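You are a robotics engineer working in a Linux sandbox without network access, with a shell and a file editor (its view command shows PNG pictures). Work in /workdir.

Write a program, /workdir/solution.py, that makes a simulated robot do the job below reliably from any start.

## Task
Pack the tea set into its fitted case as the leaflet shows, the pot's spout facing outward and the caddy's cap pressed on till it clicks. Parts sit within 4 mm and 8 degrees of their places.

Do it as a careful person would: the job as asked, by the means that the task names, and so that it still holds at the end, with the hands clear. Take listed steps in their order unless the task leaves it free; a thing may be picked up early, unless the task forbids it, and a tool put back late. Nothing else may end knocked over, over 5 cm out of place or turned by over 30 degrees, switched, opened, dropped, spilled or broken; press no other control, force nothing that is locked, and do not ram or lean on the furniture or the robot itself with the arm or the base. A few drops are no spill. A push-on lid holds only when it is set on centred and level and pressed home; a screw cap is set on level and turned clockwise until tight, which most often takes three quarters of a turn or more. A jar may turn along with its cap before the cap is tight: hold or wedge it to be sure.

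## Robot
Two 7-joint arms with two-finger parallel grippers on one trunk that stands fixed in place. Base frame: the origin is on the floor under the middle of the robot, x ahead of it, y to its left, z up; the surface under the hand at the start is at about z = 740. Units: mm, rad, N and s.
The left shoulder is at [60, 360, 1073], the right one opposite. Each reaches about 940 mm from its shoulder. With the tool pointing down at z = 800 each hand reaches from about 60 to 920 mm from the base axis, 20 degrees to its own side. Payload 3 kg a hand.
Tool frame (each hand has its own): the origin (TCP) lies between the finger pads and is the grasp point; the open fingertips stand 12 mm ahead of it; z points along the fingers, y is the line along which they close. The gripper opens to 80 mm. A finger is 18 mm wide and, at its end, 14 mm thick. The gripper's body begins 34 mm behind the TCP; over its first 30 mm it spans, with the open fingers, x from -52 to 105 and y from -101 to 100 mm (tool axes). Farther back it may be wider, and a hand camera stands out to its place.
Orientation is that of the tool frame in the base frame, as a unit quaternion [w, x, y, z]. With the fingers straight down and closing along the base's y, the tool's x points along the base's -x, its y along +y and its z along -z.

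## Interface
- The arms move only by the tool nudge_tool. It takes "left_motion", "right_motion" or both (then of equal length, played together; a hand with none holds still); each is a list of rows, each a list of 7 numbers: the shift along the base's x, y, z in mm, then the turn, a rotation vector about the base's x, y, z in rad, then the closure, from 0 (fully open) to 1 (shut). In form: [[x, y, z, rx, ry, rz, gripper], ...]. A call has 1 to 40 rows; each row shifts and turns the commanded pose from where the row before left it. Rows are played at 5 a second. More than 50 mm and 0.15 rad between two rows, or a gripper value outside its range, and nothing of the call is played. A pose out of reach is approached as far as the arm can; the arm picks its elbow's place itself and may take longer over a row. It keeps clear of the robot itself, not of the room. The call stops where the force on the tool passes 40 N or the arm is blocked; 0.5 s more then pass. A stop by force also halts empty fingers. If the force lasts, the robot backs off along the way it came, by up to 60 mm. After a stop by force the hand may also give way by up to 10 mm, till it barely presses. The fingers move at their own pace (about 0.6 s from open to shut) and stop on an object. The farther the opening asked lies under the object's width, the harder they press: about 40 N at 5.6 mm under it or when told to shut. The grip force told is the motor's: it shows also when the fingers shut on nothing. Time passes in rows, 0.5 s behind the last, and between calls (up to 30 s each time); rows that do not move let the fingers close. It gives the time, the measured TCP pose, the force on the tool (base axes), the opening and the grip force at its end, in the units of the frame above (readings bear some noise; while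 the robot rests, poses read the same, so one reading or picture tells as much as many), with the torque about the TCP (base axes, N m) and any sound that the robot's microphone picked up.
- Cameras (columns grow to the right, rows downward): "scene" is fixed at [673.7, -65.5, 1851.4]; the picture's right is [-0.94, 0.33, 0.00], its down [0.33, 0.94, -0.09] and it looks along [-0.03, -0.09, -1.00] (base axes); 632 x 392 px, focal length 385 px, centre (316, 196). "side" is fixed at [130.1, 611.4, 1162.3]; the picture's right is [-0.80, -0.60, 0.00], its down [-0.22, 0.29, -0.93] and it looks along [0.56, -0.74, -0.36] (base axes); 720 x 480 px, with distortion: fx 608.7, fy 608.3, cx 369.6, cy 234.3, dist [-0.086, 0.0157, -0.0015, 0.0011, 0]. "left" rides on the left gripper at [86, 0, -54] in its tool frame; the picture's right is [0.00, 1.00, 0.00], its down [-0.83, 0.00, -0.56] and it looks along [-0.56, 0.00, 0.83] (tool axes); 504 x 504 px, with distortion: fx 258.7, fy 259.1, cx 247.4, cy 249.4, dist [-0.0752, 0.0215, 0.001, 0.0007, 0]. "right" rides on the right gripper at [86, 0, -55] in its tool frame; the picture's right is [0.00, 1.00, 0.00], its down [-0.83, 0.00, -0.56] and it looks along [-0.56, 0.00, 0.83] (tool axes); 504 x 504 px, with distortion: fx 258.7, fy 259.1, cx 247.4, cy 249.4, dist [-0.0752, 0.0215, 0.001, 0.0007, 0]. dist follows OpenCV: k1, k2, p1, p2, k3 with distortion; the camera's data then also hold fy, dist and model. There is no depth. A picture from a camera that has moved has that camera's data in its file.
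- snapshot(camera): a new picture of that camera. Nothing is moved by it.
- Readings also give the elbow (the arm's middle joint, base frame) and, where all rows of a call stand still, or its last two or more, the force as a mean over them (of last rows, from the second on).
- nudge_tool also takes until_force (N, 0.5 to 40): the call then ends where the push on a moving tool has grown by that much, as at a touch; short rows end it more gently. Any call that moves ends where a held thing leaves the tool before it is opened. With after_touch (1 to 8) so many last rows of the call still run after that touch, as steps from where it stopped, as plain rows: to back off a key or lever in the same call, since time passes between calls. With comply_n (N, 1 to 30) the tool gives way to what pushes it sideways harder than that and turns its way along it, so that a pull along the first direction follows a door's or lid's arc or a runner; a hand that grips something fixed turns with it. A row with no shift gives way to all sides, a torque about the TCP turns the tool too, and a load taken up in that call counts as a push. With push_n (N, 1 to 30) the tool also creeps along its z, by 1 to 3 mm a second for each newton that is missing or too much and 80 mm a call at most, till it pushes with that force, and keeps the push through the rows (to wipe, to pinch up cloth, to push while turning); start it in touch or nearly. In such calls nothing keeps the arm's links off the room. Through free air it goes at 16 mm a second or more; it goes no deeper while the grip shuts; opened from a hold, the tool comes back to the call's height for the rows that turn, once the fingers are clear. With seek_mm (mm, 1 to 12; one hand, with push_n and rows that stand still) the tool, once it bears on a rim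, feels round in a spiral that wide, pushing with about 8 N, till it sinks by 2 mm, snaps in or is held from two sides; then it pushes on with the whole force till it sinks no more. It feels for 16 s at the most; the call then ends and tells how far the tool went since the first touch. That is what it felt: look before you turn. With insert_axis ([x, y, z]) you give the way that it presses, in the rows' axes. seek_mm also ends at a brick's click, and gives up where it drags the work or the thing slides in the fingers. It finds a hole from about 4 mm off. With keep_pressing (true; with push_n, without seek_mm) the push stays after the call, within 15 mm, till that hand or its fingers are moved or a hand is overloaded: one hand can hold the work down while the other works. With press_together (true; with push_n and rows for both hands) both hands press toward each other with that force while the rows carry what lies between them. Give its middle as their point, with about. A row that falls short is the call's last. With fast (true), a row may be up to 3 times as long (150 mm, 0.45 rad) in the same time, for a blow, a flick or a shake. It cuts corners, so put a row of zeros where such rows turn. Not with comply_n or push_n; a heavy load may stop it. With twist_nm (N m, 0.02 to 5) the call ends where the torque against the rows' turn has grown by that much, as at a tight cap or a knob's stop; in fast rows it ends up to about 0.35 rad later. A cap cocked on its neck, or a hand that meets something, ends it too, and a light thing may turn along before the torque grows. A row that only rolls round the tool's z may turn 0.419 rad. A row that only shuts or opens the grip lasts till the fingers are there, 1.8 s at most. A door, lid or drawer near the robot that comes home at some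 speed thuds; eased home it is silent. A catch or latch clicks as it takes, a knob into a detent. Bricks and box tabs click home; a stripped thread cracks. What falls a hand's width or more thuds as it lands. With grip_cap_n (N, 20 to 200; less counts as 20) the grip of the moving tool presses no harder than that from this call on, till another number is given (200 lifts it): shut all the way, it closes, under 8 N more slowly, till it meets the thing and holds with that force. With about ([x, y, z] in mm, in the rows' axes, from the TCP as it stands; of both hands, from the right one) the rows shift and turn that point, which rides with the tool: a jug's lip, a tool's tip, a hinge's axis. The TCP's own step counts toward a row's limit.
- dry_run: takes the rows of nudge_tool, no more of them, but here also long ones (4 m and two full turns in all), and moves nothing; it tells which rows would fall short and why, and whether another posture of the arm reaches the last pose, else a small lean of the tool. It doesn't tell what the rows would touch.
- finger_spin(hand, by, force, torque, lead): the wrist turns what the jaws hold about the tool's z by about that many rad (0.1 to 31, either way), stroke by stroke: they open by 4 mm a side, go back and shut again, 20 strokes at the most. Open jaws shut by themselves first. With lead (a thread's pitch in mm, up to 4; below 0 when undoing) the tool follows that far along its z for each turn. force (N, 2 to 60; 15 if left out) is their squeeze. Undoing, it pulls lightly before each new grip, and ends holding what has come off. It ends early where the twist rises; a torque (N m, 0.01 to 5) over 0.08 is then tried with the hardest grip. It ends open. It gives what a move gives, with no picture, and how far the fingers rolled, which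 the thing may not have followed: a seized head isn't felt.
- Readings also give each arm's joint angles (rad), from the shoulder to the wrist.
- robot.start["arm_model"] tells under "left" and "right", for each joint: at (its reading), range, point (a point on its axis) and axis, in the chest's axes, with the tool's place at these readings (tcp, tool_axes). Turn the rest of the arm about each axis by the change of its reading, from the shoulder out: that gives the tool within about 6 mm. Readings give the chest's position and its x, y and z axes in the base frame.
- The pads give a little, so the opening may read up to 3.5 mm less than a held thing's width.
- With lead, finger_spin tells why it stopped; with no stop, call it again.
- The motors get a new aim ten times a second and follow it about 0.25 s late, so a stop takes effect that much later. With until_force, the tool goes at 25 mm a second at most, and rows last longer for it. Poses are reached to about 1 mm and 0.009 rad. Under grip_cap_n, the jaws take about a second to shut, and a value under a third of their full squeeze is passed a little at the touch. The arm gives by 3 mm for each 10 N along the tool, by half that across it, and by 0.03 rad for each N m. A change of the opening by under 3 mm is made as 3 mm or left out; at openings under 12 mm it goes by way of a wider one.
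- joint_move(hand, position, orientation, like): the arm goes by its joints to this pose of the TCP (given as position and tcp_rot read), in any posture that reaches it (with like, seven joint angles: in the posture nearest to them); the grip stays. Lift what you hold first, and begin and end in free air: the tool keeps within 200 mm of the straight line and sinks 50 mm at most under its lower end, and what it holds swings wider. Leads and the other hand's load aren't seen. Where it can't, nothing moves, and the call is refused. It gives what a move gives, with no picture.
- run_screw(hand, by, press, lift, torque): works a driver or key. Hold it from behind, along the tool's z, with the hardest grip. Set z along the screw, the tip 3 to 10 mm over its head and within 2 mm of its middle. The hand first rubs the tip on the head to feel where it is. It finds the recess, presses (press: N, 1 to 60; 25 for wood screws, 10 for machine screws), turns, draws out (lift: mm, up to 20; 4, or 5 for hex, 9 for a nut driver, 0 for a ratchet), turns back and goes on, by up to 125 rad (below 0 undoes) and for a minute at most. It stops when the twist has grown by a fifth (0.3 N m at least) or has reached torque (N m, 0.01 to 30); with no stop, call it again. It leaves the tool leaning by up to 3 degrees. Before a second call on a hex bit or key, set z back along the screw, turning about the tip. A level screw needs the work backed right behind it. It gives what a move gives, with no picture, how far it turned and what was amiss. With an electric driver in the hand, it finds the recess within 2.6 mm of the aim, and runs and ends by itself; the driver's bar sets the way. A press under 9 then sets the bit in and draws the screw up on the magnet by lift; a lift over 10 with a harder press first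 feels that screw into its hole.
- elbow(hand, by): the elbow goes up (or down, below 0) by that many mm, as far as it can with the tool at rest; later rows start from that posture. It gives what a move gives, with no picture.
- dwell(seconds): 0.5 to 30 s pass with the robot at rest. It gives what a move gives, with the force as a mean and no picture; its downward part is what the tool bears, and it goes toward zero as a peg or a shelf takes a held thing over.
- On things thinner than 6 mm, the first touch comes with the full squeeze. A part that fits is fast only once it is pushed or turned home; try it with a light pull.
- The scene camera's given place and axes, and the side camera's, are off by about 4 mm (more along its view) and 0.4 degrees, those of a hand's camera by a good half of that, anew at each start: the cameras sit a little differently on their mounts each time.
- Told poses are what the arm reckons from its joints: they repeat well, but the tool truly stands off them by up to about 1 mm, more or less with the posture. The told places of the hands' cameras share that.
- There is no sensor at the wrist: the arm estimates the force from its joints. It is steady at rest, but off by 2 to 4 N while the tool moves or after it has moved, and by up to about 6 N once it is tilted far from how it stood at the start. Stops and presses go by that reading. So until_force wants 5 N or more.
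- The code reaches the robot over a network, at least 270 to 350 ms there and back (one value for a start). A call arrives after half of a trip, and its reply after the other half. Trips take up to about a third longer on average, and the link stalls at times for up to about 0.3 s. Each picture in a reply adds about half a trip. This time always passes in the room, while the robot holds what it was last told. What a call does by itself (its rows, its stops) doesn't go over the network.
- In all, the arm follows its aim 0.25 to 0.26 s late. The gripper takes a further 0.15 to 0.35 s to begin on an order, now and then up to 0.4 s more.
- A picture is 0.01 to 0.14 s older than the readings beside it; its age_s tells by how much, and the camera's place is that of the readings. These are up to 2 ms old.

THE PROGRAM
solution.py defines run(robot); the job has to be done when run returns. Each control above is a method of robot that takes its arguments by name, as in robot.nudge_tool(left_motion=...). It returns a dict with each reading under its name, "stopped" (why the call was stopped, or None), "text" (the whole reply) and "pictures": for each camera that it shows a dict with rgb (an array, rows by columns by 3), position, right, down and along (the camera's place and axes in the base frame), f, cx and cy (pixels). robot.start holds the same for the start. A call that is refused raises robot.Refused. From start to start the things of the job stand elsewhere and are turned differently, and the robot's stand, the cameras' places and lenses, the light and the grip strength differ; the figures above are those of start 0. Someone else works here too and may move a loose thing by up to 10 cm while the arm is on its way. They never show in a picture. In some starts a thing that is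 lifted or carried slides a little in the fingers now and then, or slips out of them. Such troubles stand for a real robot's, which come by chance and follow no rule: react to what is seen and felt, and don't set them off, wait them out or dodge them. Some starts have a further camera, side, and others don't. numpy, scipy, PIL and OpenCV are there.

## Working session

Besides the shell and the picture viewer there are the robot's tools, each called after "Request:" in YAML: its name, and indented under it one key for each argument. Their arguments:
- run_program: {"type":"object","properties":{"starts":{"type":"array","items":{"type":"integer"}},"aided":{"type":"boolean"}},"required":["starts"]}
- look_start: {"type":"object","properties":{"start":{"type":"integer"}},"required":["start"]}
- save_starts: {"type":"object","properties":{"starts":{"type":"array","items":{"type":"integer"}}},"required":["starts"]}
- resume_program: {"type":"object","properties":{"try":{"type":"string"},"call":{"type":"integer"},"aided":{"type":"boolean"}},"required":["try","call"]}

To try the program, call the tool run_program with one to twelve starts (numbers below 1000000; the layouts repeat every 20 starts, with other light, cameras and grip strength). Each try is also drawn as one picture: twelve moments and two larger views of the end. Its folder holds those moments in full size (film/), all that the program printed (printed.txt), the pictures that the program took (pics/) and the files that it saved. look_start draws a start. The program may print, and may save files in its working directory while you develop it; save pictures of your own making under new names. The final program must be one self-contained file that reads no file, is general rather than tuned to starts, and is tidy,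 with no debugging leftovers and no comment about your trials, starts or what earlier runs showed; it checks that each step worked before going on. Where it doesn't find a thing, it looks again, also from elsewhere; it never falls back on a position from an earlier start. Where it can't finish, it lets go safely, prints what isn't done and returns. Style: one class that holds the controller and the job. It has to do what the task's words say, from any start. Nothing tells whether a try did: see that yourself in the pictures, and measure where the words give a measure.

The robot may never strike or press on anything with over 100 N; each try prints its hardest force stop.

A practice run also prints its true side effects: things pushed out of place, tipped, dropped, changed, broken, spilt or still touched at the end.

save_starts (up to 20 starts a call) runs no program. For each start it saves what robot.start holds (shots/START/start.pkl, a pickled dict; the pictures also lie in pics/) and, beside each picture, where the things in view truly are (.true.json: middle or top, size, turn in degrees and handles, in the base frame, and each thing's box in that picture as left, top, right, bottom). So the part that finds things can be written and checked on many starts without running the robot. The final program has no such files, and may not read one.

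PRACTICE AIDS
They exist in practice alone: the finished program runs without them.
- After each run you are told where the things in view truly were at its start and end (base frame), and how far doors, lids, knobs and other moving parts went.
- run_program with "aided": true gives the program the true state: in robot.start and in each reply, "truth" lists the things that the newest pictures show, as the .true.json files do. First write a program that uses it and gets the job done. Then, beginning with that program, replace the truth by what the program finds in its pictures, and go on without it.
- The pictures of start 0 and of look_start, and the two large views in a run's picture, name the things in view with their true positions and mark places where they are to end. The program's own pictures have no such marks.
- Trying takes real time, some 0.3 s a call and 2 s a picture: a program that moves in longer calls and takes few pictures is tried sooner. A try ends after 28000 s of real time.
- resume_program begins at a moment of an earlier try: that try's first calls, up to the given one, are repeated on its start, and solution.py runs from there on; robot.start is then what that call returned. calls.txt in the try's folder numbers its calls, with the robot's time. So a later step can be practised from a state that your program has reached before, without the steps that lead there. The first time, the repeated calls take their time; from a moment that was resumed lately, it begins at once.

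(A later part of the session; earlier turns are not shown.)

```bash
cd /workdir && cat dev/f70.py dev/rl.py && cat src/dev.py
```

```text
from rl import *
S = shots('040_start70')
T = np.array([746, 442, 759.])
ids = [i for i, s in enumerate(S) if s['bench'] and s['t'] < 91 and look_up(V(s).free, project(V(s), T))]
print([(i, round(S[i]['t']), S[i]['hand']) for i in ids])
if __name__ == '__main__':
    mosaic([draw(S[i], known=False, zoom=3, crop=(T, 55)) for i in ids[:4]] + [cv2.resize(draw(S[i], known=False), (330, 330)) for i in ids[:4]], 4, 'a', ids[:4])
    views = [V(s) for s in S if s['t'] < 91][-12:]
    bench = B(S[30]); known = P(S[21]) if S[21]['parts'] else P(S[22])
    print(len(known), bench.tray[:3, 3], LEAST_SUPPORT, GOOD_SUPPORT, TILE)
    spots = spots_round(bench, bench.tray[:2, 3] - (35, 0), (306, 612))
    masked = [without_bench(v, bench) for v in views]
    R = sorted(proposals(views, masked, {'infuser'}, spots, bench, False), key=lambda p: -p.score)
    for k, p in enumerate(R):
        d = np.linalg.norm(middle_of(p) - T)
        if k < 6 or d < 30:
            q = refine('infuser', p.frame, [masked[k] for k in best_views(views, middle_of(p), 4)], [], bench)
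            print(k, 'd%.0f' % d, pf(p.frame), '%.2f' % p.score, '->', pf(q.frame), 'e%(edges).2f c%(colour).2f s%(score).2f' % vars(q.support))
import sys, pickle; sys.path.insert(0, '/workdir/dev')
import numpy as np, cv2
src = ''.join(open(f'/workdir/src/p{i}.py').read() for i in range(1, 6))
exec(src)
np.set_printoptions(precision=1, suppress=True, linewidth=200)
def shots(run): return pickle.load(open(f'/workdir/runs/{run}/shots.pkl', 'rb'))
def V(s):
    pic = {**s['pic'], 'rgb': cv2.imdecode(s['pic']['rgb'], 1)}
    v = make_view(pic, s['tool'], s['camera'], s['gap'], s['foam']); v.raw = pic['rgb']; return v
def B(s): return Record(**s['bench'])
def P(s): return [Record(kind=k, frame=f) for k, f in s['parts']]
def pf(f): return '%s t%.1f y%.0f' % (f[:3, 3], tilt_of(f), np.degrees(np.arctan2(f[1, 0], f[0, 0])))
def draw(s, extra=(), known=True, zoom=1, crop=None, gain=1.0):
    v = V(s); img = cv2.resize(np.clip(v.raw[..., ::-1] * gain, 0, 255).astype(np.uint8), None, fx=zoom, fy=zoom, interpolation=cv2.INTER_CUBIC)
    items = [(SHAPES[k], f, (0, 255, 0)) for k, f in s['parts']] if known else []
    if known and s['load']: items.append((SHAPES[s['load'][0]], s['tool'] @ s['load'][1], (255, 255, 0)))
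    items += [(SHAPES[k] if isinstance(k, str) else k, f, (255, 0, 255)) for k, f in extra]
    for sh, f, c in items:
        n, w = edges_in_sight(v, sh, f, ())
        for p in project(v, carry(f, sh.points[n])): cv2.circle(img, tuple(np.rint((p + .5) * zoom - .5).astype(int).tolist()), 0 if zoom < 2 else 1, c, -1)
    if crop is not None:
        c = np.rint(project(v, np.array(crop[0], float)) * zoom).astype(int); h = int(crop[1] * zoom)
        img = cv2.copyMakeBorder(img, h, h, h, h, 0); c = np.clip(c, 0, 504 * zoom).astype(int); img = img[c[1]:c[1] + 2 * h, c[0]:c[0] + 2 * h]
    return img
def mosaic(imgs, cols=3, name='a', labels=None):
    imgs = [i.copy() for i in imgs]
    for i, l in zip(imgs, labels or []): cv2.putText(i, str(l), (4, 16), 0, 0.55, (0, 255, 255), 2)
    while len(imgs) % cols: imgs.append(imgs[0] * 0)
    cv2.imwrite(f'/workdir/view/{name}.jpg', np.vstack([np.hstack(imgs[i:i + cols]) for i in range(0, len(imgs), cols)]), [1, 88])
def track(S, name):
    last = None
    for i, s in enumerate(S):
        T = [(t['centre'], t['tilt']) for t in s['truth'] or [] if t['name'].endswith(name)]
        if T and T != last: print('  #%d t%.0f call %d' % (i, s['t'], s['call']), T); last = T


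# ==== dev only
import pickle, time, traceback, builtins, sys
np.set_printoptions(precision=1, suppress=True, linewidth=200)
LOG = open('log.txt', 'w'); SHOTS = []; STATE = Record(me=None, truth=None, calls=0)
def note(*a): builtins.print('%6.1f' % (STATE.me.reading['time_s'] if STATE.me else 0), *a, file=LOG, flush=True)
def print(*a):
    note('PRINT', *a)
    if 'packed' in a[0]: builtins.print(*a)
def tw(t): return t * [1, 1, 1, 57.3, 57.3, 57.3]
def pf(f): return '%s t%.1f y%.0f' % (f[:3, 3], tilt_of(f), np.degrees(np.arctan2(f[1, 0], f[0, 0])))
class Spy:
    def __init__(s, r): s.r = r; s.start = r.start; s.Refused = r.Refused
    def __getattr__(s, name):
        def call(**k):
            out = getattr(s.r, name)(**k); STATE.calls += 1
            if out.get('truth'): STATE.truth = out['truth']
            if name == 'dry_run' and 'short' in out['text']: note('   dry', out['text'][:150])
            if name in ('nudge_tool', 'dwell'):
                h = 'left' if 'left_motion' in k else 'right'
                extra = [l for l in out['text'].split('\n') if l and not l.startswith(('left_', 'right_', 'chest', 'time_s', 'truth')) and 'joints allow' not in l and 'stops so far' not in l]
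                if out['stopped'] or extra: note('   stop', STATE.calls, h, out['stopped'], out[h + '_position'], out[h + '_wrist_force'], 'gap', out[h + '_finger_gap'], [e[:160] for e in extra if str(out['stopped'])[:20] not in e])
            return out
        return call
def truth_of(kind, frame):
    if not STATE.truth: return ''
    m = carry(frame, SHAPES[kind].middle * Z); T = [t for t in STATE.truth if t['name'].endswith(kind)]
    if not T: return ''
    t = min(T, key=lambda t: np.linalg.norm(m - t['centre'])); return '| truth d%s t%s y%s' % (m - t['centre'], t['tilt'], t['yaw'])
def wrap(name, after=None, before=None):
    f = getattr(TeaSetPacker, name)
    def g(self, *a, **k):
        STATE.me = self
        if before: before(self, *a)
        r = f(self, *a, **k)
        if after: after(self, r, *a)
        return r
    setattr(TeaSetPacker, name, g)
def keep(self, v, hand, pic):
    SHOTS.append(dict(pic={**pic, 'rgb': cv2.imencode('.png', pic['rgb'])[1]}, tool=v.tool, camera=v.camera, gap=self.gap(hand), foam=v.foam, t=self.reading['time_s'], hand=hand, call=STATE.calls,
        parts=[(p.kind, p.frame) for p in self.parts()], load=self.load and (self.load.kind, self.load.grip), bench=self.bench and dict(vars(self.bench)), packed=len(self.packed), truth=STATE.truth))
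    v.n = len(SHOTS) - 1
wrap('view_of', keep)
wrap('search_table', lambda s, r, v: note('found', ' '.join('%s%.2f' % (p.kind[:3], p.support.score) for p in s.loose if hasattr(p, 'support')), 'missing', s.missing()))
wrap('search_near', lambda s, r, p: note('  near', p, '#%d' % (len(SHOTS) - 1), s.missing()))
wrap('press', lambda s, r, h: note('  pressed', s.clicked, s.reading[h + '_wrist_force']))
wrap('find_missing', lambda s, r: note('refound', [(p.kind, pf(p.frame), round(float(p.support.score), 2), truth_of(p.kind, p.frame)) for p in s.loose[-1:] if hasattr(p, 'support')], s.missing()))
wrap('choose', lambda s, p, *a: p and note('plan', len(s.packed), p.part.kind, p.hand, 'direct' if p.direct else 'RELAY %s' % p.goal[:3, 3], 'c%.1f' % p.cost, 'lean %.0f %.0f' % (angle_between(p.pick[:3, 2], -Z), angle_between(p.place[:3, 2], -Z)), 'tilt %.0f %.0f' % (tilt_of(p.part.frame), tilt_of(p.goal)), 'w%.0f' % p.grip.width, 'open %.0f' % p.opening, 'head %.0f %.0f' % (heading_of(p.hand, p.pick)[0], heading_of(p.hand, p.place)[0]), 'call', STATE.calls))
wrap('set_fingers', lambda s, r, h, o: o == 0 and note('  gap', s.gap(h)))
wrap('study', lambda s, r, p, v: note('  study #%d' % v[-1].n, r, pf(p.frame), 's%(score).2f e%(edges).2f' % vars(support(SHAPES[p.kind], p.frame, v[-1:], s.blockers(p))), truth_of(p.kind, p.frame)))
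def b_load(s, v): STATE.grip = s.load.grip
wrap('track_load', lambda s, r, v: note('  load #%d' % v.n, tw(twist_between(STATE.grip, s.load.grip)), 'e%.2f' % support(SHAPES[s.load.kind], v.tool @ s.load.grip, [v]).edges, 'gap', s.gap(s.load.hand), 'err', tw(twist_between(v.tool, s.tool_for(s.goal())))), b_load)
wrap('arm_room', lambda s, r, h, k: note('  armroom %.0f sink %.0f' % (r, k), np.degrees(s.reading[h + '_joint angles'])))
wrap('tipping', lambda s, r: note('  tipping', 57.3 * r))
def b_case(s, v): STATE.case = s.bench.case
wrap('track_case', lambda s, r, v: note('  case #%d' % v[0].n, r, tw(twist_between(STATE.case, s.bench.case))), b_case)
wrap('let_go', None, lambda s, p: note('  release', tw(twist_between(s.tool_for(s.goal()), s.tool(s.load.hand))), s.reading[s.load.hand + '_wrist_force'], 'call', STATE.calls))
wrap('in_place', lambda s, r, n, p, v: note('  inplace #%d' % v[0].n, n, r.shown, r.right, 'e%.2f c%.2f s%.2f mm%.0f' % (r.seen.edges, r.seen.colour, r.seen.score, r.seen.seen), pf(inverse(s.bench.case) @ r.frame)))
wrap('finish_step', lambda s, r, h, p, v: note('PACKED', len(s.packed), p.kind, pf(inverse(s.bench.case) @ p.frame), truth_of(p.kind, p.frame), 'cpu %.0f' % time.process_time()))
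_lip = lip_turn
def lip_turn(view, jug):
    a = _lip(view, jug); note('  LIP #%d %.1f yaw %.1f' % (view.n, a, a + np.degrees(np.arctan2(jug[1, 0], jug[0, 0]))), truth_of('jug', jug)); return a
STATES = {}
class Enough(Exception): pass
def b_advance(s):
    if len(STATES) >= STOP: raise Enough
    STATES[STATE.calls] = pickle.dumps({k: v for k, v in vars(s).items() if k not in ('robot', 'reading')}); note('-- attempt at call', STATE.calls, *[np.rint(np.degrees(s.reading[h + '_joint angles'])).astype(int) for h in SIDES])
wrap('advance', None, b_advance)
_travel = TeaSetPacker.travel
def stress_travel(self, hand, target):
    key = self.due()
    if self.load and STRESS and key not in STATE.stressed and np.linalg.norm((target - self.tool(hand))[:2, 3]) > 60:
        STATE.stressed.add(key)
        if STATE.rng.random() < STRESS and self.load.kind in STRESS_KINDS:
            poses = route(hand, self.tool(hand), target, self.boxes(hand), self.cloud(), self.bench, 30)
            rows = self.rows(hand, poses)[-40:] if len(poses) <= 40 else None
            if rows:
                k = max(int(len(rows) * STATE.rng.uniform(0.3, 1.0)) - 2, 1)
                for r in rows[k:]: r[6] = float(1 - min(self.gap(hand) + 12, 80) / 80)
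                self.reading = self.robot.nudge_tool(**{hand + '_motion': rows[:k + 4] + [[0] * 6 + [rows[-1][6]]] * 2})
                note('DROP', self.load.kind, self.tool(hand)[:3, 3], 'row', k, 'of', len(rows), 'case', carry(inverse(self.bench.case), self.tool(hand)[:3, 3]))
                self.check_load('left the tool')
    return _travel(self, hand, target)
TeaSetPacker.travel = stress_travel
def run(robot):
    STATE.stressed = set(); STATE.rng = np.random.default_rng(int(abs(robot.start['left_position'][0]) * 10))
    try:
        if robot.start['time_s'] > 1:
            me = TeaSetPacker.__new__(TeaSetPacker); me.robot, me.reading = Spy(robot), robot.start
            vars(me).update(dict(doubts=[], misses=[], handled=True, offset={h: np.zeros(3) for h in SIDES}), **pickle.loads(RESUME)); STATE.calls = RESUME_CALL; STATE.stressed.add(me.due())
        else:
            me = TeaSetPacker(Spy(robot))
        me.run()
    except Enough:
        pass
    except BaseException:
        note(traceback.format_exc()); raise
    finally:
        pickle.dump(SHOTS, open('shots.pkl', 'wb')); pickle.dump(STATES, open('states.pkl', 'wb'))
```

```bash
cd /workdir && sed -n 1,400p src/p6.py
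```

```text
# ---------------------------------------------------------------- the job

# Camera places (offset from the case's top for the left hand, tilt, heading) for the first looks at the case.
CASE_LOOKS = [((-60, 0, 230), 15, 0), ((-150, 0, 170), 40, 0), ((-30, 110, 180), 30, -80), ((-70, -90, 180), 30, 45)]
# Camera offsets (x, y) for the left hand's half of the table, and others for looking again.
SURVEYS = [[(-10, 230), (-10, 430), (-110, 430), (-110, 230), (-210, 230), (-210, 430)],
           [(-260, 80), (-120, 80), (20, 140), (40, 330), (30, 520), (-150, 560), (-160, 330), (-290, 330)]]
LOOKOUTS = [((450, -60, 1140), 0), ((430, -220, 1170), 20), ((380, 60, 1200), 0), ((500, 0, 1200), -20)]
SURVEY_HEIGHT = 235.0
PARKING = np.array([400.0, 440.0, 1080.0])
TOUCH = 7.0
SQUEEZE = 40.0
HARDEST_PRESS = 34.0
SIDEWAYS_GIVE = 0.15
MOST_TURN = 5.5
ATTEMPTS = 14


class TeaSetPacker:
    """Moves the two hands, keeps track of where everything is and packs the parts one by one."""

    def __init__(self, robot):
        self.robot, self.reading = robot, robot.start
        self.opening = dict.fromkeys(SIDES, FULL_GAP)
        self.offset = {hand: np.zeros(3) for hand in SIDES}
        self.mount = {hand: inverse(self.tool(hand)) @ camera_pose(robot.start['pictures'][hand]) for hand in SIDES}
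        self.mount_error = {hand: pose() for hand in SIDES}
        self.foam = dict.fromkeys(SIDES, USUAL_FOAM)
        self.bench = None
        self.loose, self.lost, self.packed = [], [], {}
        self.load = None
        self.doubts, self.misses = [], []
        self.stock_taken = self.clicked = self.handled = self.inspection_due = False

    # -- moving

    def tool(self, hand):
        w, x, y, z = self.reading[f'{hand}_tcp_rot']
        return pose(self.reading[f'{hand}_position'] + self.offset[hand], Rotation.from_quat([x, y, z, w]).as_matrix())

    def gap(self, hand):
        return self.reading[f'{hand}_finger_gap']

    def force(self, hand):
        return np.array(self.reading[f'{hand}_wrist_force'])

    def rows(self, hand, poses):
        closure = float(np.clip(1 - self.opening[hand] / FULL_GAP, 0, 1))
        return [[*twist_between(a, b).tolist(), closure] for a, b in zip([self.tool(hand)] + poses, poses)]

    def play(self, hand, poses, **options):
        """Moves the hand through the poses and tells whether it got to the last one unhindered."""
        rows = self.rows(hand, poses)
        for first in range(0, len(rows), 40):
            self.reading = self.robot.nudge_tool(**{f'{hand}_motion': rows[first:first + 40]}, **options)
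            self.clicked |= any(line.startswith('heard') and ('snap' in line or 'click' in line)
                                for line in self.reading['text'].splitlines())
            stopped = self.reading['stopped']
            self.check_load(stopped or '')
            if stopped:
                return False
        miss = twist_between(self.tool(hand), poses[-1])
        return np.linalg.norm(miss[:3]) < 5 and np.linalg.norm(miss[3:]) < 0.04

    def slide(self, hand, target, stride, **options):
        """Moves the hand in a straight line and lets it settle."""
        return self.play(hand, path(hand, self.tool(hand), target, stride) + [target] * 2, **options)

    def feel(self, hand, target, stride=4):
        """Moves the hand slowly in a straight line and tells whether it got there without a touch."""
        return self.slide(hand, target, stride, until_force=TOUCH)

    def lift(self, hand, height, stride=8):
        self.slide(hand, raised(self.tool(hand), height), stride)

    def boxes(self, hand):
        """Boxes round the hand and what it holds."""
        boxes = hand_boxes(*sorted([self.gap(hand), self.opening[hand] or self.gap(hand)]))
        if self.load and self.load.hand == hand:
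            corners = carry(self.load.grip, SHAPES[self.load.kind].corners)
            boxes = np.concatenate([boxes, [[corners.min(0), corners.max(0)]]])
        return boxes

    def arm_room(self, hand, sink):
        """How far the middle of the forearm would be from everything, were the hand to sink by so much."""
        model = self.robot.start['arm_model'][hand]
        roll = turn(Z, np.degrees(model['at'][6] - self.reading[f'{hand}_joint angles'][6]))
        wrist = carry(self.tool(hand), roll @ model['tool_axes'] @ np.subtract(model['point'][5], model['tcp']))
        forearm = np.linspace(wrist, self.reading[f'{hand}_elbow'], 12) - sink * Z
        return min(cKDTree(self.cloud()).query(forearm)[0].min(), np.min(forearm[:, 2] - floor(self.bench, forearm)))

    def make_room_for_arm(self, hand, sink):
        """Raises the elbow if a leaning hand could not otherwise sink by so much."""
        if self.arm_room(hand, sink) < ARM_RADIUS:
            self.reading = self.robot.elbow(hand=hand, by=250)
        if self.arm_room(hand, sink) < ARM_RADIUS:
            self.misses += [self.tool(hand)] * 3
            raise RuntimeError(f'the {hand} arm has no room to come down')

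    def travel(self, hand, target):
        """Moves the hand over everything to the target; near the table it comes down by feel."""
        poses = [self.tool(hand)]
        if self.bench:
            stride = 30 if self.load else 45
            poses = route(hand, poses[0], target, self.boxes(hand), self.cloud(), self.bench, stride)
        if lean_of(target) > STEEP:
            self.play(hand, poses + poses[-1:])
            self.make_room_for_arm(hand, self.tool(hand)[2, 3] - target[2, 3] + 30)
            poses = path(hand, self.tool(hand), poses[-1], 30)
        if target[2, 3] < min(poses[-1][2, 3] - 1, CASE_TOP + 100):
            arrived = self.play(hand, poses + poses[-1:]) and self.feel(hand, target, 5)
        else:
            arrived = self.play(hand, poses + path(hand, poses[-1], target, 30) + [target] * 2)
        if not arrived:
            raise RuntimeError(f'the {hand} hand was held up on its way')

    def reaches(self, hand, targets):
        poses = []
        for target in targets:
            poses += path(hand, (poses or [self.tool(hand)])[-1], target, 120, 0.8)
        return 'fall short' not in self.robot.dry_run(**{f'{hand}_motion': self.rows(hand, poses)})['text']

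    def set_fingers(self, hand, opening):
        self.opening[hand] = opening
        self.play(hand, [self.tool(hand)], grip_cap_n=SQUEEZE)

    def park(self, hand):
        parking = pose(PARKING * [1, SIDES[hand], 1], DOWN)
        if np.linalg.norm(twist_between(self.tool(hand), parking)) > 6:
            self.travel(hand, parking)

    def take_over(self, hand):
        """Gets the other hand out of this one's way."""
        self.park(next(other for other in SIDES if other != hand))

    def nearest_hand(self, point):
        return min(SIDES, key=lambda hand: np.linalg.norm(from_shoulder(hand, point)))

    # -- looking

    def view_of(self, hand, picture):
        camera = camera_pose(picture)
        return make_view(picture, camera @ inverse(self.mount[hand]), camera @ self.mount_error[hand], self.gap(hand),
                         self.foam[hand])

    def picture(self, hand):
        """A new picture; from it on, the tool's place is reckoned so as to agree with the camera's."""
        picture = self.robot.snapshot(camera=hand)['pictures'][hand]
        self.offset[hand] += (camera_pose(picture) @ inverse(self.mount[hand]) - self.tool(hand))[:3, 3]
        return picture

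    def look(self, hand):
        return self.view_of(hand, self.picture(hand))

    def pictures_from(self, hand, stations):
        """Pictures from those of the (camera place, tilt, heading) that the hand can reach."""
        self.take_over(hand)
        self.opening[hand] = FULL_GAP
        for camera, tilt, heading in stations:
            tool = looking(np.array(camera, float), tilt, heading, self.mount[hand])
            clear = not self.bench or clearance(tool, self.boxes(hand), self.cloud()) > 15
            if clear and self.reaches(hand, [tool]):
                self.travel(hand, tool)
                yield self.picture(hand)

    def views_from(self, hand, stations, most=None):
        return [self.view_of(hand, picture) for picture in islice(self.pictures_from(hand, stations), most)]

    def close_views(self, hand, point):
        """Views of a point from near by, from two sides."""
        stations = [(point + turn(Z, heading) @ (-110, 0, 150), 36, heading)
                    for heading in np.array([0, -60, 45, -120, 90]) * SIDES[hand]]
        return self.views_from(hand, stations, 2)

    def survey(self, hand, offsets):
        return self.views_from(hand, [(self.bench.case[:3, 3] + (x, y * SIDES[hand], SURVEY_HEIGHT), 23, 0)
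                                      for x, y in offsets])

    # -- knowing where things are

    def parts(self, without=None):
        return [part for part in [*self.packed.values(), *self.loose] if part is not without]

    def cloud(self, without=None):
        return obstacles(self.bench, self.parts(without))

    def blockers(self, without=None):
        return [(SHAPES[part.kind], part.frame) for part in self.parts(without)] + [(CASE, self.bench.case)]

    def missing(self):
        """The kinds of the parts whose places are not known."""
        kinds = [step.kind for step in STEPS]
        for part in self.parts() + ([self.load] if self.load else []):
            kinds.remove(part.kind)
        return kinds

    def find_case(self):
        for picture in self.pictures_from('right', [(camera, 22, heading) for camera, heading in LOOKOUTS]):
            view = self.view_of('right', picture)
            case = spot_case(view)
            if case is not None:
                return case, view
        raise RuntimeError('the case was not found')

    def calibrate_on(self, hand, case, doubt):
        """Learns how the hand's camera sits and how it shows the foam; gives the case's pose and the views."""
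        side, self.mount_error[hand] = SIDES[hand], pose()
        pictures = list(self.pictures_from(hand, [(case[:3, 3] + np.array(offset) * [1, side, 1], tilt, heading * side)
                                                  for offset, tilt, heading in CASE_LOOKS]))
        views = [self.view_of(hand, picture) for picture in pictures]
        case, self.mount_error[hand] = calibrate(views, case, doubt)
        if len(views) < 2 or support(CASE, case, views).edges < 0.55:
            raise RuntimeError(f'the {hand} camera does not show the case clearly')
        tints = [tints_of(view, CASE, case, (), 200)[0] + view.foam for view in views]
        self.foam[hand] = np.median(np.vstack(tints), 0)
        return case, [self.view_of(hand, picture) for picture in pictures]

    def take_stock(self):
        """Finds the case, the tray, the leaflet and the parts."""
        case, lookout = self.find_case()
        views = []
        for hand, doubt in (('right', (100, 100, 1)), ('left', (1, 1, 0.7))):
            case, close = self.calibrate_on(hand, case, doubt)
            self.bench = find_bench(case, close + views + [lookout])
            views += self.survey(hand, SURVEYS[0])
        self.bench = find_bench(case, close + views + [lookout])
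        self.search_table(views)
        self.stock_taken = True

    def search_table(self, views, fallen=False):
        spots = spots_round(self.bench, self.bench.tray[:2, 3] - (35, 0), (306, 612))
        self.loose += search(self.missing(), views, spots, self.parts(), self.bench, fallen)

    def search_near(self, point):
        """Looks round a point for the missing parts, whether they stand or lie on something."""
        top = np.r_[point[:2], CASE_TOP + SURVEY_HEIGHT - 25]
        views = self.views_from(self.nearest_hand(point), [(top + (x, y, 0), tilt, 0) for x, y, tilt in
                                                           ((-150, 0, 28), (-60, 85, 20), (0, 0, 12), (-60, -85, 20))])
        self.track_case(views)
        for fallen, reach in ((False, 162), (True, 126)):
            if views and self.missing():
                spots = spots_round(self.bench, point[:2], (reach, reach))
                found = search(self.missing(), views, spots, self.parts(), self.bench, fallen)
                self.loose += [part for part in found if part.support.score > 0.5 - 0.05 * fallen]

    def find_missing(self):
        """Looks for the parts whose places are not known: where they were last seen, then all over the table."""
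        while self.lost:
            part = self.lost.pop()
            if part.kind == STEPS[self.due()].kind and np.linalg.norm((middle_of(part) - self.goal()[:3, 3])[:2]) < 60:
                self.check_place(self.nearest_hand(middle_of(part)), part)
            if part.kind in self.missing():
                self.search_near(middle_of(part))
        views = []
        for offsets in SURVEYS:
            if self.missing():
                views += [view for hand in SIDES for view in self.survey(hand, offsets)]
                self.track_case(views)
                self.search_table(views)
        for y in (-75, 75):
            if self.missing():
                self.search_near(carry(self.bench.case, (0, y, 0)))
        if self.missing():
            self.search_table(views, fallen=True)

    def track_case(self, views):
        """Brings the case's pose, and with it those of the packed parts, up to date; tells whether it shows."""
        old, blockers = self.bench.case, self.blockers()[:-1]
        if self.load:
            blockers.append((SHAPES[self.load.kind], views[0].tool @ self.load.grip))
        for moved in (False, True):
            if support(CASE, old, views, blockers).seen < 150:
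                break
            start = match_case(old, views) if moved else old
            case = fit(CASE, start, views, (5, 5, 0.1, 1e-4, 1e-4, 2.5), (5, 4, 2, 1.5), blockers)
            if support(CASE, case, views, blockers).edges > 0.45:
                for part in self.packed.values():
                    part.frame = case @ inverse(old) @ part.frame
                self.bench.case = case
                return True
        return False

    def forget(self, part):
        """Notes that a part has to be looked for anew."""
        self.loose = [other for other in self.loose if other is not part]
        self.lost.append(part)
        self.doubts.append(middle_of(part))

    def lose(self, part, trouble):
        """Gives up the present attempt, to look for a part anew."""
        self.forget(part)
        raise RuntimeError(f'the {part.kind} {trouble}')

    def doubt(self, part):
        """Gives up on a part that a view does not show, unless a search has already borne out its place."""
        if all(np.linalg.norm(place - middle_of(part)) > 4 for place in self.doubts):
            self.lose(part, 'is not where it was')

    def study(self, part, views, thoroughly=False):
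        """Tells whether the newest view shows a loose part, and if so brings its pose up to date."""
        blockers = self.blockers(part)
        fitted = refine(part.kind, part.frame, views, blockers, self.bench)
        if thoroughly:
            fitted = polish(fitted, views, blockers, self.bench)
        seen = support(SHAPES[part.kind], fitted.frame, views[-1:], blockers)
        if seen.score + seen.edges > 0.72:
            part.frame = fitted.frame
        return part.frame is fitted.frame

    def check_neighbours(self, part, view):
        for other in self.loose:
            if other is not part and np.linalg.norm(middle_of(other) - middle_of(part)) < 200:
                blockers = self.blockers(other)
                if support(SHAPES[other.kind], other.frame, [view], blockers).seen > 4 * SHAPES[other.kind].radius:
                    seen = refine(other.kind, other.frame, [view], blockers, self.bench).support
                    if seen.score + seen.edges < 0.55:
                        self.doubt(other)

    # -- picking up

    def due(self):
        """The number of the first step that is not done, or None."""
        return next((number for number in range(len(STEPS)) if number not in self.packed), None)

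    def goal(self, number=None):
        """Where the part of a step, by default the next, belongs."""
        step = STEPS[self.due() if number is None else number]
        if step.onto is None:
            return self.bench.case @ step.frame
        goal = self.goal(step.onto) @ step.frame
        if step.onto in self.packed:
            goal[:2, 3] = carry(self.packed[step.onto].frame, step.frame[:3, 3])[:2]
        return goal

    def goal_for(self, kind):
        """Where the next part of a kind belongs."""
        return self.goal(next(n for n, step in enumerate(STEPS) if step.kind == kind and n not in self.packed))

    def first_in_reach(self, options):
        """The best of the plans that its arm can carry out, or None; poses like those tried in vain rank lower."""
        def cost(plan):
            return plan.cost + 1.5 * sum(np.sum(tool[:3, :3] * miss[:3, :3]) > 2.96
                                         for tool, miss in product((plan.pick, plan.place), self.misses))

        options = sorted(options, key=cost)
        for rank in sorted({int(1.3 ** power) - 1 for power in range(30)}):
            if rank < len(options):
                plan = options[rank]
                self.take_over(plan.hand)
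                if self.reaches(plan.hand, [raised(plan.pick, 90), plan.pick, raised(plan.pick, 90),
                                            raised(plan.place, 80), plan.place]):
                    return plan
        return None

    def choose(self, parts, hands=tuple(SIDES)):
        """The best plan for any of the parts, or None."""
        due = [part for part in parts if part.kind == STEPS[self.due()].kind]
        for planner, candidates in ((direct_plans, due), (relay_plans, parts)):
            plan = self.first_in_reach(plan for part in candidates for plan in
                                       planner(part, self.goal_for(part.kind), hands, self.cloud(part), self.bench))
            if plan:
                return plan
        return None

    def look_over(self, plan):
        """Views of the plan's part from above; one that has a front and a back is seen from two sides."""
        hand, hover, views = plan.hand, raised(plan.pick, 100), []
        self.opening[hand] = FULL_GAP
        heading, twist = heading_of(hand, hover)
        aside = pose(hover[:3, 3], turn(Z, heading - np.copysign(70, twist)) @ DOWN)
        if KINDS[plan.part.kind].symmetry == 1 or tilt_of(plan.part.frame) > 3:
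            if clearance(aside, self.boxes(hand), self.cloud()) > 15 and self.reaches(hand, [aside, hover]):
                self.travel(hand, aside)
                views.append(self.look(hand))
        self.travel(hand, hover)
        return views + [self.look(hand)]

    def pick_up(self, plan):
        """Looks closely at the plan's part, takes it and gives the plan that was followed."""
        hand, part = plan.hand, plan.part
        views = self.look_over(plan)
        self.check_neighbours(part, views[-1])
        if not self.study(part, views, thoroughly=True):
            self.doubt(part)
        plan = self.choose([part], [hand]) or plan
        if displacement(plan.pick, part.frame @ plan.grip.tool) > 4:
            raise RuntimeError(f'the {hand} hand has no way to move the {part.kind}')
        self.opening[hand] = plan.opening
        top = carry(part.frame, SHAPES[part.kind].corners)[:, 2].max()
        self.misses.append(plan.pick)
        self.travel(hand, raised(plan.pick, max(top + 2 * FINGERTIP - plan.pick[2, 3], 30)))
        if not self.study(part, views + [self.look(hand)]):
            self.doubt(part)
        target = part.frame @ plan.grip.tool
        self.feel(hand, raised(target, self.tool(hand)[2, 3] - target[2, 3]))
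        if not self.feel(hand, target, 3) and self.tool(hand)[2, 3] > target[2, 3] + 2:
            self.lose(part, 'could not be reached round')
        view = self.look(hand)
        self.study(part, [view])
        grip = inverse(view.tool) @ part.frame
```

```bash
cd /workdir && sed -n 400,720p src/p6.py
```

```text
        grip = inverse(view.tool) @ part.frame
        if np.linalg.norm(carry(grip, plan.grip.tool[:3, 3])) > 5:
            raise RuntimeError(f'the {part.kind} has shifted between the fingers')
        self.set_fingers(hand, 0)
        self.play(hand, [self.tool(hand)] * 2)
        if not -5 < self.gap(hand) - plan.grip.width < 2.5:
            self.set_fingers(hand, plan.opening)
            self.lose(part, 'was not gripped')
        self.misses.pop()
        self.loose, self.clicked = [other for other in self.loose if other is not part], False
        self.load = Record(kind=part.kind, hand=hand, grip=squared(grip, plan.grip.tool), gap=self.gap(hand))
        self.lift(hand, 24)
        return plan

    def held_part(self):
        return Record(kind=self.load.kind, frame=self.tool(self.load.hand) @ self.load.grip)

    def check_load(self, stopped):
        """Gives up the present attempt if the part has left the fingers."""
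        load = self.load
        if load and ('left the tool' in stopped or self.gap(load.hand) < 0.6 * load.gap):
            part, self.load = self.held_part(), None
            self.lift(load.hand, 40)
            self.lose(part, 'slipped out of the fingers')

    def track_load(self, view):
        """Brings the held part's pose in the hand up to date; tells whether the view shows it."""
        load, shape, blockers = self.load, SHAPES[self.load.kind], [(CASE, self.bench.case)]

        def fitted(twist, spread):
            start = view.tool @ twisted(pose(), twist) @ load.grip
            frame = fit(shape, start, [view], spread, (7, 5, 3, 2, 1.5, 1.5), blockers, axes=view.tool[:3, :3])
            return support(shape, frame, [view], blockers).edges, frame

        score, frame = fitted(np.zeros(6), (1.5, 0.3, 0.4, 0.2, 0.4, 1))
        for x, z, pitch in product((0, -5, 5), (0, 5), (0, -0.2, 0.2)):
            other = fitted(np.array([x, 0, z, 0, pitch, 0]), (5, 0.5, 4, 1, 8, 3))
            if other[0] > score + 0.06:
                score, frame = other
            if score > GOOD_SUPPORT:
                break
        if score > 0.3:
            load.grip = inverse(view.tool) @ frame
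        return score > 0.3

    # -- putting down

    def tool_for(self, goal):
        """The tool pose nearest to the present one that brings the held part to the goal."""
        tools = [each @ inverse(self.load.grip) for each in spins(self.load.kind, goal, ROUND)]
        present = self.tool(self.load.hand)
        return max(tools, key=lambda tool: np.sum(tool[:3, :3] * present[:3, :3]))

    def let_go(self, play):
        """Opens the fingers a little and lifts the hand off the part, which it gives."""
        part, hand, self.load = self.held_part(), self.load.hand, None
        self.loose.append(part)
        self.set_fingers(hand, min(max(self.gap(hand) + play, 13), FULL_GAP))
        self.play(hand, [self.tool(hand)])
        self.feel(hand, raised(self.tool(hand), 32), 5)
        return part

    def set_down(self, plan):
        """Stands the held part on a free spot."""
        hand = plan.hand
        self.misses.append(plan.place)
        self.travel(hand, raised(plan.place, 25))
        seen = self.track_load(self.look(hand))
        target = self.tool_for(plan.goal)
        self.feel(hand, raised(target, 10))
        self.feel(hand, raised(target, -1.5), 1.5)
        part = self.let_go(12)
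        if not seen or tilt_of(part.frame) > 4:
            self.forget(part)

    def free_the_hands(self):
        """Stands a part that is still held on a free spot."""
        if self.load:
            hand = self.load.hand
            self.lift(hand, max(CASE_TOP + 70 - self.tool(hand)[2, 3], 1))
            grip = Record(tool=inverse(self.load.grip), width=self.load.gap)
            held = Record(hand=hand, pick=self.tool(hand), cost=0, grip=grip)
            goal = self.goal_for(self.load.kind)
            plan = self.first_in_reach(set_down_plans([held], self.held_part(), goal, self.cloud(), self.bench))
            if not plan:
                raise RuntimeError(f'there is no free spot for the {self.load.kind}')
            self.set_down(plan)

    def line_up(self, height):
        """Brings the held part to a height over its place, by sight; gives the tool pose that seats it."""
        hand = self.load.hand
        for _ in range(5):
            view = self.look(hand)
            if not self.track_load(view):
                raise RuntimeError(f'the {self.load.kind} does not sit in the fingers as it should')
            if not self.track_case([view]):
                raise RuntimeError('the case is not where it was')
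            seat = self.tool_for(self.goal())
            error = twist_between(view.tool, raised(seat, height))
            if np.linalg.norm(error[:2]) < 0.7 and abs(error[2]) < 3 and np.linalg.norm(error[3:]) < 0.015:
                break
            if np.linalg.norm(error[:2]) > 12:
                self.travel(hand, raised(seat, height + 10))
            else:
                self.feel(hand, raised(seat, height), 3)
        return seat

    def tipping(self):
        """How far the held part's z has swung since it was last seen."""
        before = self.held_part().frame[:3, 2]
        self.track_load(self.look(self.load.hand))
        return self.held_part().frame[:3, 2] - before

    def insert(self, plan):
        """Lowers the held part into its place and lets go of it; if it catches on the rim, tries a little aside."""
        hand, step = plan.hand, STEPS[self.due()]
        self.travel(hand, raised(plan.place, step.depth + 14))
        shift = np.zeros(3)
        for probe in (0 * X, X, -X, Y, -Y, 0 * X):
            seat = pose(shift) @ self.line_up(step.depth + 4)
            drop, cost = letting_go(seat, self.load.gap + 1, self.cloud(), self.bench, 8)
            if cost == np.inf:
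                raise RuntimeError(f'the {step.kind} has slid too far to be put in')
            self.feel(hand, raised(seat, step.depth + 1.5), 1.5)
            self.feel(hand, raised(seat, drop + 1), 2)
            left = self.tool(hand)[2, 3] - seat[2, 3]
            down = left < drop + 3 or step.kind == 'cap' and left < step.depth - 4
            tipping = self.tipping() if step.kind in BARS or not down else np.zeros(3)
            if np.linalg.norm(tipping) > 0.04:
                shift = shift + 1.5 * unit(tipping * [1, 1, 0])
            elif down:
                break
            else:
                shift = probe
            self.slide(hand, raised(seat, step.depth + 4), 6)
        else:
            raise RuntimeError(f'the {step.kind} does not go into its place')
        if step.kind == 'cap':
            self.press(hand)
            self.feel(hand, raised(seat, 0.5), 2)
        return self.let_go(RELEASE)

    def press(self, hand):
        """Presses down from a touch, ever harder and giving way sideways, till the cap clicks; then eases off."""
        depth, at_touch = 0, self.force(hand)
        while not self.clicked and depth < 26 and self.force(hand)[2] < HARDEST_PRESS:
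            aside = SIDEWAYS_GIVE * (self.force(hand) - at_touch)[:2]
            if not self.play(hand, [pose((*aside, -1)) @ self.tool(hand)]):
                return
            depth += 1
        self.lift(hand, depth)

    def press_with_fingertips(self, hand, cap):
        """Presses on the middle of a cap that lies on the caddy."""
        top = carry(cap.frame, 2 * SHAPES['cap'].middle)
        touching = pose(top + FINGERTIP * Z, turn(Z, heading_of(hand, self.tool(hand))[0]) @ DOWN)
        self.set_fingers(hand, 16)
        self.travel(hand, raised(touching, 14))
        self.feel(hand, raised(touching, -6), 1.5)
        self.press(hand)
        self.lift(hand, 60, 12)

    # -- checking

    def anchor(self, views):
        """Tracks the case and corrects each view's camera by it, so that the views agree about what it holds."""
        if not self.track_case(views):
            return False
        for view in views:
            seen = fit(CASE, self.bench.case, [view], (3, 3, 2, 0.3, 0.3, 0.5), (5, 4, 2, 1.5), self.blockers()[:-1])
            view.camera = self.bench.case @ inverse(seen) @ view.camera
        return True

    def in_place(self, number, part, views):
        """Fits a part to views of a step's place; tells whether they show it there and how well it sits."""
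        goal = max(spins(part.kind, self.goal(number), ROUND), key=lambda each: np.sum(each * part.frame))
        seen, frame = fit_at_goal(part.kind, goal, views, self.blockers(part))
        middle = pose(SHAPES[part.kind].middle * Z)
        error = twist_between(goal @ middle, frame @ middle)
        twins = [other for other in self.parts(part) if other.kind == part.kind]
        shown = seen.edges > 0.49 and all(np.linalg.norm(other.frame[:3, 3] - frame[:3, 3]) > 4 for other in twins)
        angles = np.degrees(error[3:])
        centred = np.linalg.norm(error[:2]) < 3.2 and np.linalg.norm(angles) < 7 and abs(angles[2]) < MOST_TURN
        level = part.kind not in BARS or abs(frame[2, 0]) < 0.05
        return Record(frame=frame, seen=seen, shown=shown, centred=centred,
                      right=centred and level and np.linalg.norm(error[:3]) < 3.5)

    def accept(self, hand, part):
        """Counts a part that was let go as packed if it is seen to sit in its place."""
        self.opening[hand] = FULL_GAP
        self.lift(hand, 45, 15)
        views = [self.look(hand)]
        if KINDS[part.kind].symmetry == 1:
            views += self.close_views(hand, middle_of(part))
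        self.anchor(views)
        verdict = self.in_place(self.due(), part, views)
        if not verdict.shown:
            self.lose(part, 'is not seen in its place')
        self.finish_step(hand, part, verdict)

    def check_place(self, hand, part):
        """Looks whether a part that was lost near its place has come to lie in it."""
        views = self.close_views(hand, carry(self.goal(), SHAPES[part.kind].middle))
        self.anchor(views)
        verdict = self.in_place(self.due(), part, views)
        if verdict.shown and verdict.seen.score > 0.35:
            self.loose.append(part)
            self.finish_step(hand, part, verdict)

    def finish_step(self, hand, part, verdict):
        part.frame, done = verdict.frame, verdict.right
        if part.kind == 'cap':
            if verdict.centred and not self.clicked:
                self.press_with_fingertips(hand, part)
            done = self.clicked
        if not done:
            raise RuntimeError(f'the {part.kind} does not sit right')
        self.loose = [other for other in self.loose if other is not part]
        self.packed[self.due()], self.misses = part, []
        self.inspection_due |= self.handled and (part.kind == 'cap' or self.due() is None)

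    def inspect(self):
        """Looks whether the packed parts that lie uppermost still sit right.

        Those that don't are due again; once they are found, a second look goes to what they have laid bare.
        """
        halves = [carry(self.bench.case, (0, y, 10)) for y in (-70, 70)]
        views = [view for point in halves for view in self.close_views(self.nearest_hand(point), point)]
        if not self.anchor(views):
            raise RuntimeError('the case is not where it was')
        middles = [middle_of(part) for part in self.parts()]
        for number, part in list(self.packed.items()):
            covered = any(np.hypot(x, y) < 20 and z > 3 for x, y, z in middles - middle_of(part))
            if not covered and part.kind != 'cap':
                verdict = self.in_place(number, part, [views[k] for k in best_views(views, middle_of(part), 3)])
                if not (verdict.shown and verdict.right):
                    print(f'The {part.kind} no longer sits right.')
                    self.lost.append(self.packed.pop(number))
        if SIEVE_STEP in self.packed:
            self.check_jug()
        self.inspection_due, self.handled = self.handled and bool(self.lost), False

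    def check_jug(self):
        """Looks down at the lip that shows from under the sieve; if the jug has turned, both are due again."""
        lip = carry(self.goal(JUG_STEP), JUG_LIP)
        hand, stations = self.nearest_hand(lip), [(lip + (-20, 0, 115), 22, heading) for heading in (0, 30, -30)]
        views = self.views_from(hand, stations, 1)
        if views and self.anchor(views):
            jug = self.goal(JUG_STEP)
            jug[:2, 3] = self.in_place(SIEVE_STEP, self.packed[SIEVE_STEP], views).frame[:2, 3]
            turned = lip_turn(views[0], jug)
            if abs(turned) > MOST_TURN:
                print('The jug has turned under the sieve.')
                self.packed[JUG_STEP].frame = jug @ pose(rotation=turn(Z, turned))
                self.loose += [self.packed.pop(JUG_STEP), self.packed.pop(SIEVE_STEP)]

    # -- the job

    def pack_next(self):
        """Moves a part for the next step of the leaflet, or first one that lies on the case."""
        parts = ([part for part in self.loose if depth_in_case(self.bench, [middle_of(part)])[0] > -10]
                 or [part for part in self.loose if part.kind == STEPS[self.due()].kind])
        if not parts:
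            raise RuntimeError(f'the {STEPS[self.due()].kind} was not found')
        plan = self.choose(parts)
        if not plan:
            self.lose(parts[0], 'can not be moved from where it seems to lie')
        self.handled = True
        plan = self.pick_up(plan)
        if plan.direct:
            self.accept(plan.hand, self.insert(plan))
        else:
            self.set_down(plan)

    def advance(self):
        """Does whatever has to come next."""
        if not self.stock_taken:
            self.take_stock()
        self.free_the_hands()
        if self.inspection_due:
            self.inspect()
        if self.due() is not None and (self.lost or STEPS[self.due()].kind in self.missing()):
            self.find_missing()
        if self.due() is not None and not self.inspection_due:
            self.pack_next()

    def put_down_here(self):
        """Lowers a part that is still held till it touches something, and lets go of it."""
        if self.load:
            hand, lowest = self.load.hand, carry(self.held_part().frame, SHAPES[self.load.kind].corners)[:, 2].min()
            self.feel(hand, raised(self.tool(hand), TABLE_HEIGHT - lowest), 3)
            self.let_go(12)

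    def attempt(self, action, *arguments):
        try:
            action(*arguments)
        except (RuntimeError, self.robot.Refused) as trouble:
            print(f'Setback: {trouble}.')

    def run(self):
        most, attempts = 0, 0
        while (self.due() is not None or self.inspection_due) and attempts < ATTEMPTS:
            self.attempt(self.advance)
            attempts = 0 if len(self.packed) > most else attempts + 1
            most = max(most, len(self.packed))
        self.attempt(self.free_the_hands)
        self.attempt(self.put_down_here)
        for hand in SIDES:
            self.attempt(self.park, hand)
        left = [step.kind for number, step in enumerate(STEPS) if number not in self.packed]
        if left:
            print(f'Not packed: {", ".join(left)}.')
        else:
            print('The tea set is packed' + (', but the last look at it failed.' if self.inspection_due else '.'))


def run(robot):
    TeaSetPacker(robot).run()
```

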